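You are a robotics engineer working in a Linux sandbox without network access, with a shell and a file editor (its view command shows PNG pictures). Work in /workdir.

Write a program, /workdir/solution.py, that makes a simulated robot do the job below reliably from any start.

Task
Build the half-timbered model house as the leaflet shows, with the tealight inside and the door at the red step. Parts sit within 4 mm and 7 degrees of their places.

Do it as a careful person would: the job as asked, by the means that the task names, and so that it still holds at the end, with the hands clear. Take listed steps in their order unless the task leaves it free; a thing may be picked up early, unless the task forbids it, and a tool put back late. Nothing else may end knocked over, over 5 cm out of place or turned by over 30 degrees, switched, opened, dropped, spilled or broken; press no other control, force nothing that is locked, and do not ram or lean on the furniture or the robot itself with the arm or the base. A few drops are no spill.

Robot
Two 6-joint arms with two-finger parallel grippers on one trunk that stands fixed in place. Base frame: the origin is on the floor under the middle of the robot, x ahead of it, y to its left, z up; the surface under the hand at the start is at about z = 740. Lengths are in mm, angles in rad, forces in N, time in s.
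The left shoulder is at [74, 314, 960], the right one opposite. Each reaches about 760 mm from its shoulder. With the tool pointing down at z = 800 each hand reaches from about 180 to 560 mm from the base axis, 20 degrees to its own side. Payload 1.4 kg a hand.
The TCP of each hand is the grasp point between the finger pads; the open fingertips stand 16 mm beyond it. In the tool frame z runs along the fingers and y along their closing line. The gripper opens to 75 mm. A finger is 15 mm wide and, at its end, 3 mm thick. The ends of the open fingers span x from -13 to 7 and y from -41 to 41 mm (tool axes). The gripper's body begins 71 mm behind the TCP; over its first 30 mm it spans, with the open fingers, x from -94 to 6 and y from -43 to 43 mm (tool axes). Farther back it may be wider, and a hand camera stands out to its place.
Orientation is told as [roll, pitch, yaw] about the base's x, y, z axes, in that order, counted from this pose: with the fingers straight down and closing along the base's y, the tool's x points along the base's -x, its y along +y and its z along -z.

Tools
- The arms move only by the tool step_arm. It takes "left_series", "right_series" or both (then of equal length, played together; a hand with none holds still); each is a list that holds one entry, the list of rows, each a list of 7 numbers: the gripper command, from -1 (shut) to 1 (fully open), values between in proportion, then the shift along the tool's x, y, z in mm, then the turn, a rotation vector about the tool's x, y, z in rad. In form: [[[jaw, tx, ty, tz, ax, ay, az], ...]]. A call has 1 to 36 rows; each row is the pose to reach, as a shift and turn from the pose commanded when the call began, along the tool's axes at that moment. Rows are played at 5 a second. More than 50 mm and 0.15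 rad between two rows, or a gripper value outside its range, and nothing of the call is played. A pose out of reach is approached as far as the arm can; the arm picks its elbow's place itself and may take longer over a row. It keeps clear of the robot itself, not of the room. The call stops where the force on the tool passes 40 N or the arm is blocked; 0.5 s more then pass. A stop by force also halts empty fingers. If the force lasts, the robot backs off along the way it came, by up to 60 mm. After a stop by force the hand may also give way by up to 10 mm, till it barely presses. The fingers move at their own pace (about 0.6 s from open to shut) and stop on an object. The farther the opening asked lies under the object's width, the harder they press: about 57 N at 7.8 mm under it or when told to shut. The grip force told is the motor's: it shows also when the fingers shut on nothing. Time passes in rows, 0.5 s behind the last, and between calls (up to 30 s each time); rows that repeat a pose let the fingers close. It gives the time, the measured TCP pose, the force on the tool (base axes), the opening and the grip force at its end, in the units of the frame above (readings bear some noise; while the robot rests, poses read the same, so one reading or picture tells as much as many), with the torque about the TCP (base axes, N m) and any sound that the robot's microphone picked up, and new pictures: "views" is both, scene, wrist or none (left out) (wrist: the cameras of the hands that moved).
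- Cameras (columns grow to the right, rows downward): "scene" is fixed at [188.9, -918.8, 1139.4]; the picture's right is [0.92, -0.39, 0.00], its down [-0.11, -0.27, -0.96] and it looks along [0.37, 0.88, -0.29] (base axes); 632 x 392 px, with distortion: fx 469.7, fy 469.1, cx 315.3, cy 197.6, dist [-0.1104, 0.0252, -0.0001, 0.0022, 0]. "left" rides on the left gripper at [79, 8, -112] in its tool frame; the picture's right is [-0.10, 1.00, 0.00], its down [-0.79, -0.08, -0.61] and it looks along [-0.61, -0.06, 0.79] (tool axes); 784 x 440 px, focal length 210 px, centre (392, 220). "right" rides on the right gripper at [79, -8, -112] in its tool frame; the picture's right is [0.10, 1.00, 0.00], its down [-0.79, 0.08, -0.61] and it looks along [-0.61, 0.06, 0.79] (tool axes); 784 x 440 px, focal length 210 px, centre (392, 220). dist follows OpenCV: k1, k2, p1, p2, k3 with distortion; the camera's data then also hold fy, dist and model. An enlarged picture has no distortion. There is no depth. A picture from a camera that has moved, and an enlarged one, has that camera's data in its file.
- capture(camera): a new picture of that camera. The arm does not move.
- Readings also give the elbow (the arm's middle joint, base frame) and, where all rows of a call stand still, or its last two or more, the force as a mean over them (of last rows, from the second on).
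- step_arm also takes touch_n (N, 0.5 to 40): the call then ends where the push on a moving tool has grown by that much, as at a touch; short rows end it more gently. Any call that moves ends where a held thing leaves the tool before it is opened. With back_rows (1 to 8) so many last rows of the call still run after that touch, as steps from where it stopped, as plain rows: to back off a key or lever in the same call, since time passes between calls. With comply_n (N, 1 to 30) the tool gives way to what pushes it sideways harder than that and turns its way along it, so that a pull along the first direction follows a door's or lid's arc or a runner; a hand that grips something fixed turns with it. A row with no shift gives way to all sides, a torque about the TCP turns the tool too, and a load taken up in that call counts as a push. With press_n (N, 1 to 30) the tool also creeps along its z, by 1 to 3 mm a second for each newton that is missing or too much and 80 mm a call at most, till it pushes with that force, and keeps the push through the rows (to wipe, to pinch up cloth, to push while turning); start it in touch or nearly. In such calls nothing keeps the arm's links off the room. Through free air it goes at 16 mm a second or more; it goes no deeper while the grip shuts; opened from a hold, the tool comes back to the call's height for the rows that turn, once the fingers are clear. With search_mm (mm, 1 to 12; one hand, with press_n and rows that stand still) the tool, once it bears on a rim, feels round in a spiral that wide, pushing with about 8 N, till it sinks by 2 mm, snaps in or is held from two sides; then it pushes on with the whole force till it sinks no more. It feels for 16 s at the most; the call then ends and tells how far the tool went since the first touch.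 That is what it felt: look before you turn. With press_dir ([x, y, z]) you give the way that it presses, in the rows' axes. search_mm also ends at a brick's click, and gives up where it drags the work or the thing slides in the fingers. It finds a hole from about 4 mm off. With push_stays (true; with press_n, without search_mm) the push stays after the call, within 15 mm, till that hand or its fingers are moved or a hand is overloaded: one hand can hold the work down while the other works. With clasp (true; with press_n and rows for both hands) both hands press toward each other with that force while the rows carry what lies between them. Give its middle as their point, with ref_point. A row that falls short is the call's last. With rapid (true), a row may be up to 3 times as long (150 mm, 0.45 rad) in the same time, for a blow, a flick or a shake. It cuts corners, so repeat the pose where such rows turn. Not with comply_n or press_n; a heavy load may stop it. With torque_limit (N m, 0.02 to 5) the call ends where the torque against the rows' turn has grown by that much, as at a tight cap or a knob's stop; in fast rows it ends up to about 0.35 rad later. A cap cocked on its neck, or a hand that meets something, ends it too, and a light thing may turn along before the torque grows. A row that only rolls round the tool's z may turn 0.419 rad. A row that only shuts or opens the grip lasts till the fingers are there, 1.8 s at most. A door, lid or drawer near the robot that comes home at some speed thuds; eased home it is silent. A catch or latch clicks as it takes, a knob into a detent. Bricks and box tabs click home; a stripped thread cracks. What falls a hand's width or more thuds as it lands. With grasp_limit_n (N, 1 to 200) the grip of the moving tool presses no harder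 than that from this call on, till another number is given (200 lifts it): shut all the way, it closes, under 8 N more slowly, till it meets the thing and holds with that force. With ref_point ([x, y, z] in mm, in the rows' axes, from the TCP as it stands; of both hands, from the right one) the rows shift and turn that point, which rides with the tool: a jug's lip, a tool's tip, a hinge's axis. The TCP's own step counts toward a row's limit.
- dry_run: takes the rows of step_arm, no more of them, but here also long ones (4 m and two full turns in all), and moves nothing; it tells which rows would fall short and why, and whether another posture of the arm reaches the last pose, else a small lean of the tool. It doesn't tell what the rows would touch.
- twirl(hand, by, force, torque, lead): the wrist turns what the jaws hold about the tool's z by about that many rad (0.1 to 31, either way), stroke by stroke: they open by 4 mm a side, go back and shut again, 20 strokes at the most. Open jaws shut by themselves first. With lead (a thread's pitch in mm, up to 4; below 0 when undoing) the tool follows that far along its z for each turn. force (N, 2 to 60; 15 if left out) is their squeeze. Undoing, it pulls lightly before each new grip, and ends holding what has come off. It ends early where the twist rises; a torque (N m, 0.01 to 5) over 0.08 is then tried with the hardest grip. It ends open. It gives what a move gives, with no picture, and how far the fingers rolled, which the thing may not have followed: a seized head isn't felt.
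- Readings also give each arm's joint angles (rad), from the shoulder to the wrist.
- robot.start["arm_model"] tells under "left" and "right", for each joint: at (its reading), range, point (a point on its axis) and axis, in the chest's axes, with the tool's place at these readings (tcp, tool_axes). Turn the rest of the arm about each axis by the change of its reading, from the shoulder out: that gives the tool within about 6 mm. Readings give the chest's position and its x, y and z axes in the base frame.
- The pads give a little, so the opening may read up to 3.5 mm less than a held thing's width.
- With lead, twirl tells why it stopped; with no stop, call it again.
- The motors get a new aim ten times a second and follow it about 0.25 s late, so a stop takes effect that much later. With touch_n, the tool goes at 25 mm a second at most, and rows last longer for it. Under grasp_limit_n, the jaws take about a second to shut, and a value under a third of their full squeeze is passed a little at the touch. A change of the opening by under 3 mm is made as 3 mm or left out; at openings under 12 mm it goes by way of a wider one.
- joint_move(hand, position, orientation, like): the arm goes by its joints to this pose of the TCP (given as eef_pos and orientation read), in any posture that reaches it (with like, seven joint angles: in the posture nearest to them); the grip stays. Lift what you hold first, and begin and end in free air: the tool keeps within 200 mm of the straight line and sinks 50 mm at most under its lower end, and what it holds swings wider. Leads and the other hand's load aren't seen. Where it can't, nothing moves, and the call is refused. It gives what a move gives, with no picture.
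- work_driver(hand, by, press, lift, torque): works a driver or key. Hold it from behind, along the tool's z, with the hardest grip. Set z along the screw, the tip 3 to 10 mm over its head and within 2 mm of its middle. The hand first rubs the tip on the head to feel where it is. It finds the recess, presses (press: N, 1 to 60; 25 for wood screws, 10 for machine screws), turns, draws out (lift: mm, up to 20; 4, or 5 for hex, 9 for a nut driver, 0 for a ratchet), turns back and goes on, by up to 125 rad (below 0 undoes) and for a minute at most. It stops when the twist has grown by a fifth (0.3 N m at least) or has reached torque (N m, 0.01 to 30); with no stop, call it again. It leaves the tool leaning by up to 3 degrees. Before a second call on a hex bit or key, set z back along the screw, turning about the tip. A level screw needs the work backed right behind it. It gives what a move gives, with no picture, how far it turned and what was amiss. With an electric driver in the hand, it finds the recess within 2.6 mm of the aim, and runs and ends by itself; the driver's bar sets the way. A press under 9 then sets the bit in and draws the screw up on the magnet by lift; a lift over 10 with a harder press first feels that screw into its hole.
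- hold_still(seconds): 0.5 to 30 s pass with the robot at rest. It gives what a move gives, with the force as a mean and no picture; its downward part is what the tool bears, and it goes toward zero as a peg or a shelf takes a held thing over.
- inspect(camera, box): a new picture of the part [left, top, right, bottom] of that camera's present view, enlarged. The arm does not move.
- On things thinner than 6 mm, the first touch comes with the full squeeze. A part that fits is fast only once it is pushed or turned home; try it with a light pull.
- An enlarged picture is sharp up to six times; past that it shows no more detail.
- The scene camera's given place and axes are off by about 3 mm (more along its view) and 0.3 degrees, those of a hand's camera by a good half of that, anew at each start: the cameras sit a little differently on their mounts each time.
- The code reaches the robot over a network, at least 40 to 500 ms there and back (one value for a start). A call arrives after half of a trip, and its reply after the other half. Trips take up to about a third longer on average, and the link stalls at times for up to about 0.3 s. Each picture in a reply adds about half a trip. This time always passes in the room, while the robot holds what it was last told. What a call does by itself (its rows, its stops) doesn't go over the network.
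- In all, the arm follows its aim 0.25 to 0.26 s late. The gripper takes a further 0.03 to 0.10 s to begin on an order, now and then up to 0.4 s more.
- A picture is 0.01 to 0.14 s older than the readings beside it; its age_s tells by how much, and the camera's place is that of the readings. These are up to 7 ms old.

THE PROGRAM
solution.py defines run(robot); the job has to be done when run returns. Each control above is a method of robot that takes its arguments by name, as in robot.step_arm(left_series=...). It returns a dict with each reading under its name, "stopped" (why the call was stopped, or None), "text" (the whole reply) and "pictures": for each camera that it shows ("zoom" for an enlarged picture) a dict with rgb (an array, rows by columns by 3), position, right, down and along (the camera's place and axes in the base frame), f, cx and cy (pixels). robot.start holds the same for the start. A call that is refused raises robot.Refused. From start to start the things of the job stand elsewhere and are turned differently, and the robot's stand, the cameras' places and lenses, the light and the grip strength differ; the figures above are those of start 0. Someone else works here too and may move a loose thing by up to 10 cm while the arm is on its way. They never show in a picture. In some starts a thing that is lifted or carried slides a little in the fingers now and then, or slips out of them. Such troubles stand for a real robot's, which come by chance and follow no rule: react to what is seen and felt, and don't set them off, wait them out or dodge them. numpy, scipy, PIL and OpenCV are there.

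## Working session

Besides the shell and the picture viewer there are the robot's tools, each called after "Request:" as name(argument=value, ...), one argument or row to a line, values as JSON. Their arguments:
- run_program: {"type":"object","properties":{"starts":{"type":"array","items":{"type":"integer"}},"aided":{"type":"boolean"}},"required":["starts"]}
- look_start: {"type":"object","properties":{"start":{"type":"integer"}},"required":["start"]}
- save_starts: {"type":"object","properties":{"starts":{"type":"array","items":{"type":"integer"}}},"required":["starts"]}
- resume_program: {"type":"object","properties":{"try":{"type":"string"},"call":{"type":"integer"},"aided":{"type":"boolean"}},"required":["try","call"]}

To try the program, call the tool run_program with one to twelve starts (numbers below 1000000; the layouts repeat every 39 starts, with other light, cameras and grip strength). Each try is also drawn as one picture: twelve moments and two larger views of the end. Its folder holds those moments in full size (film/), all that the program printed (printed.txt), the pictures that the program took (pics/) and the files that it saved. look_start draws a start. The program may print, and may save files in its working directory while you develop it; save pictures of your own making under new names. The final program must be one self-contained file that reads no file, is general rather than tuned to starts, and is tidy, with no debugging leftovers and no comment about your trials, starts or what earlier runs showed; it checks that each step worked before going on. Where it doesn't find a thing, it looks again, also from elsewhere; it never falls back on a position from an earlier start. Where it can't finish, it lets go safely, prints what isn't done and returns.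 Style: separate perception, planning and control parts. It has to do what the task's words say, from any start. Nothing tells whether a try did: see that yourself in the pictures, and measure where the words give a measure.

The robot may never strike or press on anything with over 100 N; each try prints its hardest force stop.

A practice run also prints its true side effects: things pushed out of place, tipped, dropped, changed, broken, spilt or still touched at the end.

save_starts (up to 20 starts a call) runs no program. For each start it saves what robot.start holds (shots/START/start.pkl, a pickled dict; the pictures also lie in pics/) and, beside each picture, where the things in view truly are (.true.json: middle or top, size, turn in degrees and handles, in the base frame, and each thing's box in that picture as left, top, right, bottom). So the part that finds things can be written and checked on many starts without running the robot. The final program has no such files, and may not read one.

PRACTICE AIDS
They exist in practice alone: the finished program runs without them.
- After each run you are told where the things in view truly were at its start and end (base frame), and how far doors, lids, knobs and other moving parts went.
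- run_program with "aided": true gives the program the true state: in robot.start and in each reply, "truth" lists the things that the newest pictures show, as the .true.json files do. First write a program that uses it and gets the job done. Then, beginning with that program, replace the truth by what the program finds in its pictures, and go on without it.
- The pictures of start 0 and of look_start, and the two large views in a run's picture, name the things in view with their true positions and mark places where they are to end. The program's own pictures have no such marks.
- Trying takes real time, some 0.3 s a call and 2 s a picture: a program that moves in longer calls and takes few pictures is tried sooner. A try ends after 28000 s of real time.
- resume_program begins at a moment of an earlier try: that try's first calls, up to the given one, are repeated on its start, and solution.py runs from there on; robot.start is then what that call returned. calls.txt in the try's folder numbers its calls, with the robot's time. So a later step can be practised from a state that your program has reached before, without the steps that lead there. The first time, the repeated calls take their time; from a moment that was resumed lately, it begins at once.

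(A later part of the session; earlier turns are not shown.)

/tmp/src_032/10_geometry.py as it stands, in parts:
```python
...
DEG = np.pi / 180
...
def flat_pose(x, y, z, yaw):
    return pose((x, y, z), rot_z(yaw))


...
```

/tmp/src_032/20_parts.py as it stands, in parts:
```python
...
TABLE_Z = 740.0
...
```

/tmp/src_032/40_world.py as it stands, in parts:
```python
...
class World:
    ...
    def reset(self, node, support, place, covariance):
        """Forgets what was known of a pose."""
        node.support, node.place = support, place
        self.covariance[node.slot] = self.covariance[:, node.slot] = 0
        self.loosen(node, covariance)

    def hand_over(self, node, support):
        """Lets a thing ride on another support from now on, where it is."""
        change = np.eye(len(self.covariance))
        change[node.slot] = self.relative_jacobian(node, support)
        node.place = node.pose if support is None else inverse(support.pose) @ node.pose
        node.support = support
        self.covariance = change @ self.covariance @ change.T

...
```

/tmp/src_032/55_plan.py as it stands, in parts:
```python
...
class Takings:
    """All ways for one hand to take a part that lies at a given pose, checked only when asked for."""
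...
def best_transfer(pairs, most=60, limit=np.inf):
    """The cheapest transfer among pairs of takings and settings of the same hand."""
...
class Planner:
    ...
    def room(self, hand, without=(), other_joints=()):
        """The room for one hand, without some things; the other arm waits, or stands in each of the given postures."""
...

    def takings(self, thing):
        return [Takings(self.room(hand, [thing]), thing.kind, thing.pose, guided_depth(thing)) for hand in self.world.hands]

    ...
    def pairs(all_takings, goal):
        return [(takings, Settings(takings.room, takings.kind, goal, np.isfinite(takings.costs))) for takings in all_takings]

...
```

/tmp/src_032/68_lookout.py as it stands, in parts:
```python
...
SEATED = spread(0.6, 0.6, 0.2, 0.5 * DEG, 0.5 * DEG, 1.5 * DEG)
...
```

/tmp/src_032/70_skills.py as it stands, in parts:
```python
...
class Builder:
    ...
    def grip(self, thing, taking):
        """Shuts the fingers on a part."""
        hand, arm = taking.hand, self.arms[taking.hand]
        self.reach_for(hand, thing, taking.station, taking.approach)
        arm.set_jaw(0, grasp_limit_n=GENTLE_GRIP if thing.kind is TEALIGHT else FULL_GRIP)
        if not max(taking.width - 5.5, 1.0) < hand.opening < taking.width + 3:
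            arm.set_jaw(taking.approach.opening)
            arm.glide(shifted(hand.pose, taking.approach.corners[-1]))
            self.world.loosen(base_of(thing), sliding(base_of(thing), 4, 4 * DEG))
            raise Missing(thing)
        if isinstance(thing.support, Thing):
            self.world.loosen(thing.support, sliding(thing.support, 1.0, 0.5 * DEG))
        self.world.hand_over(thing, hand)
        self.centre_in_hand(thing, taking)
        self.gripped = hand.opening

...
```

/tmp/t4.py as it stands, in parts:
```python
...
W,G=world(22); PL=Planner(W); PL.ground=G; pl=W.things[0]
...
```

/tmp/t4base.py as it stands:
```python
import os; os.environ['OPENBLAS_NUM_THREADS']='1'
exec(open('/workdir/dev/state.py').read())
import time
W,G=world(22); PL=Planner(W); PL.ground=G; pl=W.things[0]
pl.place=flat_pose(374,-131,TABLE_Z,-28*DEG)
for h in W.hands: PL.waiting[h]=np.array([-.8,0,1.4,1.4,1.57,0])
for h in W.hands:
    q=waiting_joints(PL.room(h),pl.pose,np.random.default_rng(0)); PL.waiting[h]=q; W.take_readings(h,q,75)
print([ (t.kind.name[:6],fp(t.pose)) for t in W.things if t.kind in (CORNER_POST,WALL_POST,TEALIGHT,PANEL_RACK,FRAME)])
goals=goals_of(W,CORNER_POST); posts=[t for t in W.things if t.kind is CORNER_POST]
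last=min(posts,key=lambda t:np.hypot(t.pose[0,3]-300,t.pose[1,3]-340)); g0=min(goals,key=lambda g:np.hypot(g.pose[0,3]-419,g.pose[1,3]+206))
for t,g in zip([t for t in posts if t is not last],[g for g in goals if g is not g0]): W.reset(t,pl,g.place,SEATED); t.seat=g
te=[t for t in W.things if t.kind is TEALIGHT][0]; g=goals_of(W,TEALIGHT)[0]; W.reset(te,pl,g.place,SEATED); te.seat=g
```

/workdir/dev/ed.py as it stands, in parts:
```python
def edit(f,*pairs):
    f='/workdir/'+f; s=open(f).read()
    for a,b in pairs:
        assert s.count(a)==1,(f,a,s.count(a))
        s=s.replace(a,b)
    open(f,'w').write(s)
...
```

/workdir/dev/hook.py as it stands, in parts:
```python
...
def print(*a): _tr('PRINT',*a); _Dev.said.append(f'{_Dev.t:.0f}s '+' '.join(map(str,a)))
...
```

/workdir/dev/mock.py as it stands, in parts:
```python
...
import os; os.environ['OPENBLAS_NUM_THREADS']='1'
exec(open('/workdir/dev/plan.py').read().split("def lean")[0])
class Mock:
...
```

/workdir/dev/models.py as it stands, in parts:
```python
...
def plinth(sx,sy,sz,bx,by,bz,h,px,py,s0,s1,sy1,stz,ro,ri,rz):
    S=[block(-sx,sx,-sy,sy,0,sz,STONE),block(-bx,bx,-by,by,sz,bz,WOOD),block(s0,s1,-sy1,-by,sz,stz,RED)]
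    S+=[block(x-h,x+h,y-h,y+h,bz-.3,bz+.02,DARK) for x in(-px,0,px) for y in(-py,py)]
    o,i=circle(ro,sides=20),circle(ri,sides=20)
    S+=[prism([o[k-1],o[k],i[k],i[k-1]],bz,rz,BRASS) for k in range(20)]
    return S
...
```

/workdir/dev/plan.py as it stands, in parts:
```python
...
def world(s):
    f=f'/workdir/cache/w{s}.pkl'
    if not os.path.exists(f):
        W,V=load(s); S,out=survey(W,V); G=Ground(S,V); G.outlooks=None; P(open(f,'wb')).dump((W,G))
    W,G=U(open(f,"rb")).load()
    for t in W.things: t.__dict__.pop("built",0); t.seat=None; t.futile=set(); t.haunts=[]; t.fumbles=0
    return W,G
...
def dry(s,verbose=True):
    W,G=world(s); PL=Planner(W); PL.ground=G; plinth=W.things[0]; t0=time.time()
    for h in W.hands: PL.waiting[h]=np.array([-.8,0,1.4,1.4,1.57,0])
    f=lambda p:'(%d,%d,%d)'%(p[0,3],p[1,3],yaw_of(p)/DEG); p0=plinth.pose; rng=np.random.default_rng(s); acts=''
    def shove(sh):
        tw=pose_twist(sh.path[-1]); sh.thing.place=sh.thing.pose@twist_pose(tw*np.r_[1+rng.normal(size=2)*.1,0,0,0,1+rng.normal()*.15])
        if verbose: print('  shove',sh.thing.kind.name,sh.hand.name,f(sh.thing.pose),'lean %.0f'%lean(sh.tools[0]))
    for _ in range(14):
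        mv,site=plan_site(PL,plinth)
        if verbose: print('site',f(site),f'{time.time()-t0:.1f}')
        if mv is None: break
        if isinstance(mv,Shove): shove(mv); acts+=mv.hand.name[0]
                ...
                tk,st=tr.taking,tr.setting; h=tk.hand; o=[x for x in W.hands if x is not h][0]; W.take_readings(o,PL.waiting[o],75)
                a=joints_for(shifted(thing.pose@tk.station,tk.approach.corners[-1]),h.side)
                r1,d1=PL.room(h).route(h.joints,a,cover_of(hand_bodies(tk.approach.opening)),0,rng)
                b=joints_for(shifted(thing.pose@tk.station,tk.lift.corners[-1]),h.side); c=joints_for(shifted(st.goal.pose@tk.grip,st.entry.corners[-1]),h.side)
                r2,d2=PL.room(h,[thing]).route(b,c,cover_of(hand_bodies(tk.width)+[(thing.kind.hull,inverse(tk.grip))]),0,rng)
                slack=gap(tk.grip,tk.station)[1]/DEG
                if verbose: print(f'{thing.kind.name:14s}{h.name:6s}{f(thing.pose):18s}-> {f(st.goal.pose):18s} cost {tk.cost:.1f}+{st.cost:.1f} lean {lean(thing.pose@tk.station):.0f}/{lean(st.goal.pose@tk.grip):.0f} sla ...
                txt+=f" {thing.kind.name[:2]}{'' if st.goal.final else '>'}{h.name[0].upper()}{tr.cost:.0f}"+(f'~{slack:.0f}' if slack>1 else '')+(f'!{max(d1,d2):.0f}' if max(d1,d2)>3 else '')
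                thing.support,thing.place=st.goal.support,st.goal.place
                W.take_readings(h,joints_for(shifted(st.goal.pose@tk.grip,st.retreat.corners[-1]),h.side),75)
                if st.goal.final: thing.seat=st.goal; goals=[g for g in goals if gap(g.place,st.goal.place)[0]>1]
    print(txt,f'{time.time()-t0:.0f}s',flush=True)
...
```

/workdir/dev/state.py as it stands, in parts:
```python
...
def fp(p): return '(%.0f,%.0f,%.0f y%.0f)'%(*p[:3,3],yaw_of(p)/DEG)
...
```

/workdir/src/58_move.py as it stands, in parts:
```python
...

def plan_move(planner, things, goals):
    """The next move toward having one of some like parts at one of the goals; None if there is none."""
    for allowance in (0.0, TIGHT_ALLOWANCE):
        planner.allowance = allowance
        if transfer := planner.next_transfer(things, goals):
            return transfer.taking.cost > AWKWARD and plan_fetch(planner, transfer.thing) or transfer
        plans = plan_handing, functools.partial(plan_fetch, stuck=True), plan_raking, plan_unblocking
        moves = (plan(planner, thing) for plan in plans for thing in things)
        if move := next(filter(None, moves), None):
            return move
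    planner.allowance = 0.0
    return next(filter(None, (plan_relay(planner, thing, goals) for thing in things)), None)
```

```bash
cd /workdir && sed -i '2a def lean(T): return np.arccos(np.clip(-T[2,2],-1,1))/DEG' /tmp/t4.py /tmp/t4base.py && python3 /tmp/t4.py | sed 's/np.float64//g' | tail -n +2
```

```text
final grips [([0.0, 0.0, 60.0], 30, (1.6)), ([0.0, 0.0, 60.0], 20, (0.3)), ([0.0, 0.0, 60.0], 10, (0.2)), ([0.0, 0.0, 60.0], 0, (0.2)), ([0.0, 0.0, 60.0], 10, (0.2)), ([0.0, 0.0, 60.0], 65, (2.1)), ([0.0, 0.0, 60.0], 60, (1.8)), ([0.0, 0.0, 60.0], 55, (1.4)), ([0.0, 0.0, 60.0], 50, (1.2)), ([0.0, 0.0, 60.0], 45, (1.0)), ([0.0, 0.0, 60.0], 40, (0.8)), ([0.0, 0.0, 60.0], 30, (0.5)), ([0.0, 0.0, 60.0], 20, (0.3)), ([0.0, 0.0, 60.0], 10, (0.2)), ([0.0, 0.0, 60.0], 0, (0.2)), ([0.0, 0.0, 60.0], 10, (0.6)), ([0.0, 0.0, 60.0], 40, (2.2)), ([0.0, 0.0, 60.0], 45, (2.4)), ([0.0, 0.0, 60.0], 50, (2.7)), ([0.0, 0.0, 68.0], 20, (2.1))]
picks [([0.0, 0.0, 36.0], 20, (4.1)), ([0.0, 0.0, 36.0], 30, (4.1)), ([0.0, 0.0, 36.0], 50, (4.4)), ([0.0, 0.0, 36.0], 20, (4.7)), ([0.0, 0.0, 36.0], 30, (4.8)), ([0.0, 0.0, 36.0], 20, (4.9)), ([0.0, 0.0, 36.0], 55, (4.9)), ([0.0, 0.0, 36.0], 40, (5.0)), ([0.0, 0.0, 36.0], 45, (5.0)), ([0.0, 0.0, 14.0], 40, (5.1)), ([0.0, 0.0, 36.0], 50, (5.1)), ([0.0, 0.0, 36.0], 30, (5.1)), ([0.0, 0.0, 36.0], 40, (5.2)), ([0.0, 0.0, 36.0], 55, (5.2)), ([0.0, 0.0, 14.0], 45, (5.3)), ([0.0, 0.0, 36.0], 45, (5.4)), ([0.0, 0.0, 36.0], 50, (5.5)), ([0.0, 0.0, 36.0], 55, (5.7)), ([0.0, 0.0, 36.0], 60, (5.9)), ([0.0, 0.0, 36.0], 65, (6.2))]
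15 [(inf, inf), (inf, inf), (inf, inf), (inf, inf), (inf, inf), (inf, inf)]
13 [(inf, inf), (inf, inf), (inf, inf), (inf, inf), (inf, inf), (inf, inf)]
10 [(inf, inf), (inf, inf), (inf, inf), (inf, inf), (inf, inf), (inf, inf)]
14 [(inf, inf), (inf, inf), (inf, inf), (inf, inf), (inf, inf), (inf, inf)]
12 [(inf, inf), (inf, inf), (inf, inf), (inf, inf), (inf, inf), (inf, inf)]
14 [(inf, inf), (inf, inf), (inf, inf), (inf, inf), (inf, inf), (inf, inf)]
```

```bash
cd /workdir && cp /tmp/src_032/58_move.py src/58_move.py && grep -n "def built" -B1 -A3 src/40_world.py && grep -n "def hand_over" -A12 src/40_world.py && cat > /tmp/e.py <<'E'
exec(open('/workdir/dev/ed.py').read())
edit('src/55_plan.py',('''    def takings(self, thing):
        return [Takings(self.room(hand, [thing]), thing.kind''','''    def takings(self, thing, without=()):
        return [Takings(self.room(hand, [thing, *without]), thing.kind'''))
edit('src/58_move.py',('''def plan_move(planner, things, goals):
''','''def plan_reseating(planner, things, goals):
    """A transfer of a like part from its seat to a goal, if one of the things can then be brought to that seat."""
    best = np.inf, None
    for seated in planner.world.things:
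        if seated.built and seated.kind is things[0].kind:
            transfer = best_transfer([pair for goal in goals for pair in planner.pairs(planner.takings(seated), goal)])
            refill = best_transfer([pair for thing in things for pair in planner.pairs(planner.takings(thing, [seated]), seated.seat)])
            transfer.thing = seated
            best = min(best, (transfer.cost + refill.cost, transfer), key=lambda each: each[0])
    return best[1]


def plan_move(planner, things, goals):
'''),('''        if move := next(filter(None, moves), None):
''','''        if move := next(filter(None, moves), None) or plan_reseating(planner, things, goals):
'''))
E
python3 /tmp/e.py; cp /tmp/t4base.py /tmp/t4.py; cat >> /tmp/t4.py <<'E'
gs=[g0]
for k in range(2):
    t0=time.time(); m=plan_move(PL,[last],gs); print(m,time.time()-t0)
    print(m.taking.hand.name,fp(m.thing.pose),'->',fp(m.setting.goal.pose),m.taking.cost,m.setting.cost,m.setting.goal.final)
    gs=[m.thing.seat]; W.reset(m.thing,pl,m.setting.goal.place,SEATED); m.thing.seat=m.setting.goal
E
python3 /tmp/t4.py | tail -n +2
```

```text
50-    @property
51:    def built(self):
52-        return self.seat is not None
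53-
54-    @property
165:    def hand_over(self, node, support):
166-        """Lets a thing ride on another support from now on, where it is."""
167-        change = np.eye(len(self.covariance))
168-        change[node.slot] = self.relative_jacobian(node, support)
169-        node.place = node.pose if support is None else inverse(support.pose) @ node.pose
170-        node.support = support
171-        self.covariance = change @ self.covariance @ change.T
172-
173-    def absorb(self, node, other, place, information, pull=None):
174-        """Takes in a measurement of a frame's pose in another frame."""
175-        pull = np.zeros(6) if pull is None else pull
176-        applied = np.zeros(len(self.covariance))
177-        for _ in range(4):
<__main__.Transfer object at 0x7f383ef06df0> 2.3661715984344482
right (329,-56,764 y-118) -> (419,-206,764 y62) 0.2885827122176167 0.20577504706690336 True
<__main__.Transfer object at 0x7f383ef12cf0> 0.0998530387878418
left (300,340,757 y-111) -> (329,-56,764 y-118) 0.19875002133971514 0.25809455490450106 True
```

```bash
cd /workdir && cat > /tmp/e.py <<'E'
exec(open('/workdir/dev/ed.py').read())
edit('src/70_skills.py',('''        self.world.hand_over(thing, hand)
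''','''        self.world.hand_over(thing, hand)
        thing.seat = None
'''))
edit('dev/plan.py',("rng=np.random.default_rng(s); acts=''","rng=np.random.default_rng(s+int(os.environ.get('SEED',0))); acts=''; NZ=float(os.environ.get('NZ',1))"),
("1+rng.normal(size=2)*.1,0,0,0,1+rng.normal()*.15","1+rng.normal(size=2)*.1*NZ,0,0,0,1+rng.normal()*.15*NZ"),
("                thing.support,thing.place=st.goal.support,st.goal.place\n","                if thing.built: goals.append(thing.seat); thing.seat=None; txt+='RESEAT'\n                thing.support,thing.place=st.goal.support,st.goal.place\n"))
E
python3 /tmp/e.py; cat dev/all.sh; cat > dev/far.py <<'E'
_mi=Mock.__init__
def _init(s,n,events={}):
    _w=world
    def w(n):
        W,G=_w(n); W.things[0].place=flat_pose(374,-131,TABLE_Z,-28*DEG); return W,G
    globals()['world']=w; _mi(s,n,events)
Mock.__init__=_init
def plan_site(planner,plinth): return None,plinth.pose
E
(nice python3 dev/mock.py 22 far.py > /tmp/mock22.txt 2>&1 &)
(SEED=500 NZ=2.5 timeout 560 python3 dev/plan.py - 22 19 14 3 8 12 16 20 24 27 31 35 38 5 26 33 > /tmp/allA.txt 2>&1 &)
sleep 300; cat /tmp/mock22.txt; grep "TAKE\|SET\|PRINT" mock/22/trace.txt | cut -c1-90 | head -24; cut -c1-260 /tmp/allA.txt
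```

```text
#!/bin/bash
# dev/all.sh N...: planning dry runs, only the notable items
cd /workdir; a=(); b=(); i=0; for s in "$@"; do ((i++%2)) && b+=($s) || a+=($s); done
(python3 dev/plan.py ${a[@]} - > /tmp/pa.txt 2>&1 & python3 dev/plan.py ${b[@]} - > /tmp/pb.txt 2>&1; wait)
cat /tmp/pa.txt /tmp/pb.txt | sort -n | sed -E 's/ [a-z]{2}[LR][0-3]( |$)/ /g;s/ [a-z]{2}[LR][0-3]( |$)/ /g;s/ [a-z]{2}[LR][0-3]( |$)/ /g;s/ [0-9.]+s \|/ |/' | cut -c1-220
  12.0 c10  TAKE tealight left (708,70,740 y-3) cost 1.8 lean 50 slack 0 grip [0.0 0.0 19.
  28.2 c20  SET tealight (374,-131,764 y-28) cost 0.9 lean 50 
  46.6 c33  TAKE corner post left (318,388,757 y-21) cost 0.2 lean 10 slack 0 grip [0.0 0.
  61.4 c40  SET corner post (329,-56,764 y-118) cost 0.2 lean 10 
  83.2 c54  TAKE corner post left (416,351,757 y-21) cost 0.2 lean 10 slack 0 grip [0.0 0.
  96.6 c61  SET corner post (286,-136,764 y-28) cost 0.2 lean 10 
 119.7 c78  TAKE corner post left (368,370,757 y-111) cost 0.7 lean 30 slack 0 grip [0.0 0
 132.9 c85  SET corner post (461,-127,764 y152) cost 0.2 lean 30 
 156.2 c102 TAKE corner post right (328,-56,764 y-118) cost 0.3 lean 10 slack 0 grip [0.0 
 173.8 c110 SET corner post (419,-206,764 y62) cost 0.2 lean 10 
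 198.0 c125 TAKE corner post left (300,340,757 y-111) cost 0.2 lean 0 slack 0 grip [0.0 0.
 214.0 c133 SET corner post (329,-56,764 y-118) cost 0.3 lean 0 
 235.9 c150 TAKE wall post left (397,303,757 y-111) cost 0.2 lean 10 slack 0 grip [0.0 0.0
 248.1 c157 SET wall post (395,-91,764 y-28) cost 0.2 lean 10 
 274.2 c175 TAKE wall post left (349,321,757 y-21) cost 0.9 lean 40 slack 0 grip [0.0 0.0 
 290.4 c183 SET wall post (353,-171,764 y152) cost 0.5 lean 40 
 319.7 c202 TAKE plaster panel left (435,205,744 y-80) cost 0.3 lean 20 slack 0 grip [0.0 
 334.5 c210 SET plaster panel (362,-74,764 y-28) cost 0.2 lean 20 
 371.9 c234 TAKE plaster panel left (455,99,744 y-79) cost 0.5 lean 30 slack 0 grip [0.0 0
 383.9 c241 SET plaster panel (428,-109,764 y-28) cost 0.9 lean 30 
 423.6 c270 TAKE brick panel left (480,213,744 y-79) cost 0.3 lean 20 slack 0 grip [0.0 0.
 436.2 c277 SET brick panel (308,-96,764 y-118) cost 0.3 lean 20 
 476.6 c302 TAKE brick panel right (500,107,744 y-79) cost 3.5 lean 45 slack 3 grip [-15.0
 497.8 c313 SET brick panel (440,-166,764 y-118) cost 1.1 lean 45 
22: (371,-99,-34)->(376,-81,-19) lrlr 28s | teL3 coL0 coL0 coL1 co>L0 coL2 waL0 waL0 plL1 plL1 brL0 brR0RESEAT brL0 wiR1 doL1 tiR0 gaR0 gaR5~30 riR1 roR3 ro-s ro>L5~15 roL0 chR0 48s
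19: (315,-31,18)->(341,-50,-1) lr 16s | teL2 coL0 coL0 coL0 coL1 waL0 waL0 plL1 plL1 brL0 brL1 wiL1 doL1 tiR0 gaR0 gaR1 riL2 roL1 roR2 chR3 21s
14: (475,-27,-94)->(327,16,-14) llrlrrlrl 52s | teL2 coL0 coL0 coL0 coL0 waL0 waL0 plL1 plL1 brL0 brL1 wiL1 doL1 tiR1 gaR0 gaR7~45 riR3 roR0 roL2 chR0 60s
3: (419,6,-83)->(335,59,-69) lll 22s | teL3 coL0 coL0 coL0 coL0 waL0 waL0 plL1 plL1 brL0 brL1 wiL1 doL1 tiR0 gaR1 gaR2 riL2 ro>R0 roL2 ro-s ro>L1 roL0 chR2 36s
8: (378,-23,15)->(332,-4,3) ll 17s | teR3 coL0 coL0 coL0 coL0 waL0 waL0 plL1 plL1 brL0 brL0 wiL1 doL1 tiR0 gaR0 gaR0 riL1 roR0 roL1 chR1 24s
12: (347,1,-107)->(330,-35,-104) l 12s | teL2 coL0 coL0 coL0 coL1 waL0 waL0 plL1 plL1 brL0 brL0 wiL1 doL1 tiR0 gaR0 gaR1 riL1 ro>L1 roL0 ro>R1 roR2 chR1 20s
16: (377,-117,-164)->(331,-93,173) rrr 22s | teR2 coL0 coL0 coL0 coL1 waL0 waL0 plL1 plR2 brL0 brL1 wiL1 doL1 tiR0 gaR0 gaR3 riR7~45 roR1 ro>L3 roL0 chR0 34s
20: (500,-78,-91)->(353,109,-72) rrrlll 36s | teR2 coL0 coL0 coL0 coL0 waL0 waL0 plL1 plL1 brL1 brL3~3 wiL1 doL1 tiR0 gaR0 gaR1 riR2 ro>L3 roR0 ro>R1 roL2 chR1 48s
```

```bash
cd /workdir && cat /tmp/mock22.txt && tail -n +9 /tmp/allA.txt | cut -c1-230; cat > /tmp/e.py <<'E'
exec(open('/workdir/dev/ed.py').read())
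edit('src/58_move.py',('''        if move := next(filter(None, moves), None) or plan_reseating(planner, things, goals):
            return move
    return None
''','''        if move := next(filter(None, moves), None):
            return move
    return plan_reseating(planner, things, goals)
'''))
E
python3 /tmp/e.py && python3 /tmp/t4.py | tail -n +2 && ./build.sh && diff /tmp/solution_032.py solution.py; cp solution.py /tmp/solution_033.py; pgrep -af "dev/" | head
```

```text
built 20 t 1241 pics 248 cpu 294 1241s The house is built.
truly on plinth: 20
24: (406,153,177)->(342,139,179) ll 16s | teL2 coL0 coL1 coL0 coL0 waL0 waL0 plL1 plL1 brL1 brL1 wiL1 doL1 tiR0 gaR0 gaR1 riL1 roR0 ro-s ro>L2 roL1 chR1 27s
27: (376,51,158)->(351,64,171) l 10s | teL2 coL0 coL0 coL0 coL0 waL0 waL0 plL1 plL1 brL0 brL1 wiL1 doL1 tiR0 gaR1 ga-s gaR2 riL1 roR1 ro-s ro>L2 roL0 chR1 23s
31: (461,-16,0)->(372,1,-11) rll 22s | rake(0,15s)rr teL2 coL0 coL0 coL0 coL1 waL0 waL0 plL1 plL1 brL0 brL1 wiL1 doL1 tiR0 gaR0 gaR1 riR5~30 roR3 ro>L1 roL0 chR3 49s
35: (431,27,-17)->(365,31,-8) l 11s | teL2 coL0 coL0 coL0 coL0 waL0 waL0 plL1 plL1 brL0 brL1 wiL1 doL1 tiR0 gaR1 gaR4~15 riR3 roR1 ro-s ro>L2 roL0 ch-s chR4 22s
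38: (420,106,-107)->(358,77,-160) lllll 36s | teL2 coL0 coL0 coL0 coL0 waL0 waL0 plL1 plL1 brL0 brL0 wiL1 doL1 tiR0 gaR1 gaR5~15 riL7~45 roR2 ro>L1 roL0 chR1 46s
5: (356,12,72)->(332,58,174) llrlllr 45s | teL1 coL0 coL0 coL0 coL0 waL0 waL0 plL1 plL1 brL0 brL0 wiL1 doL1 tiR0 gaR0 gaR1 riR1 roR1 roL1 chR0 51s
<__main__.Transfer object at 0x7f8ed16b39a0> 3.951263666152954
right (329,-56,764 y-118) -> (419,-206,764 y62) 0.2885827122176167 0.20577504706690336 True
<__main__.Transfer object at 0x7f8ed16b3a10> 0.08079934120178223
left (300,340,757 y-111) -> (329,-56,764 y-118) 0.19875002133971514 0.25809455490450106 True
2095,2096c2095,2096
<     def takings(self, thing):
<         return [Takings(self.room(hand, [thing]), thing.kind, thing.pose, guided_depth(thing)) for hand in self.world.hands]
---
>     def takings(self, thing, without=()):
>         return [Takings(self.room(hand, [thing, *without]), thing.kind, thing.pose, guided_depth(thing)) for hand in self.world.hands]
2679a2680,2691
> def plan_reseating(planner, things, goals):
>     """A transfer of a like part from its seat to a goal, if one of the things can then be brought to that seat."""
>     best = np.inf, None
>     for seated in planner.world.things:
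>         if seated.built and seated.kind is things[0].kind:
>             transfer = best_transfer([pair for goal in goals for pair in planner.pairs(planner.takings(seated), goal)])
>             refill = best_transfer([pair for thing in things for pair in planner.pairs(planner.takings(thing, [seated]), seated.seat)])
>             transfer.thing = seated
>             best = min(best, (transfer.cost + refill.cost, transfer), key=lambda each: each[0])
>     return best[1]
> 
> 
2690c2702
<     return None
---
>     return plan_reseating(planner, things, goals)
3362a3375
>         thing.seat = None
3516c3529,3530
<             self.builder.shove(move)
---
>             with self.crew.noting_snags(move.hand, move.thing.pose @ move.tools[0]):
>                 self.builder.shove(move)
436 bash /dev/fd/3
25104 timeout 560 python3 dev/plan.py - 22 19 14 3 8 12 16 20 24 27 31 35 38 5 26 33
25124 bash /dev/fd/3
25125 bash /dev/fd/3
```

```bash
cd /workdir && kill 25104 25105 2>/dev/null; rm -rf /tmp/src_033; cp -r src /tmp/src_033
```

```text
(no output)
```

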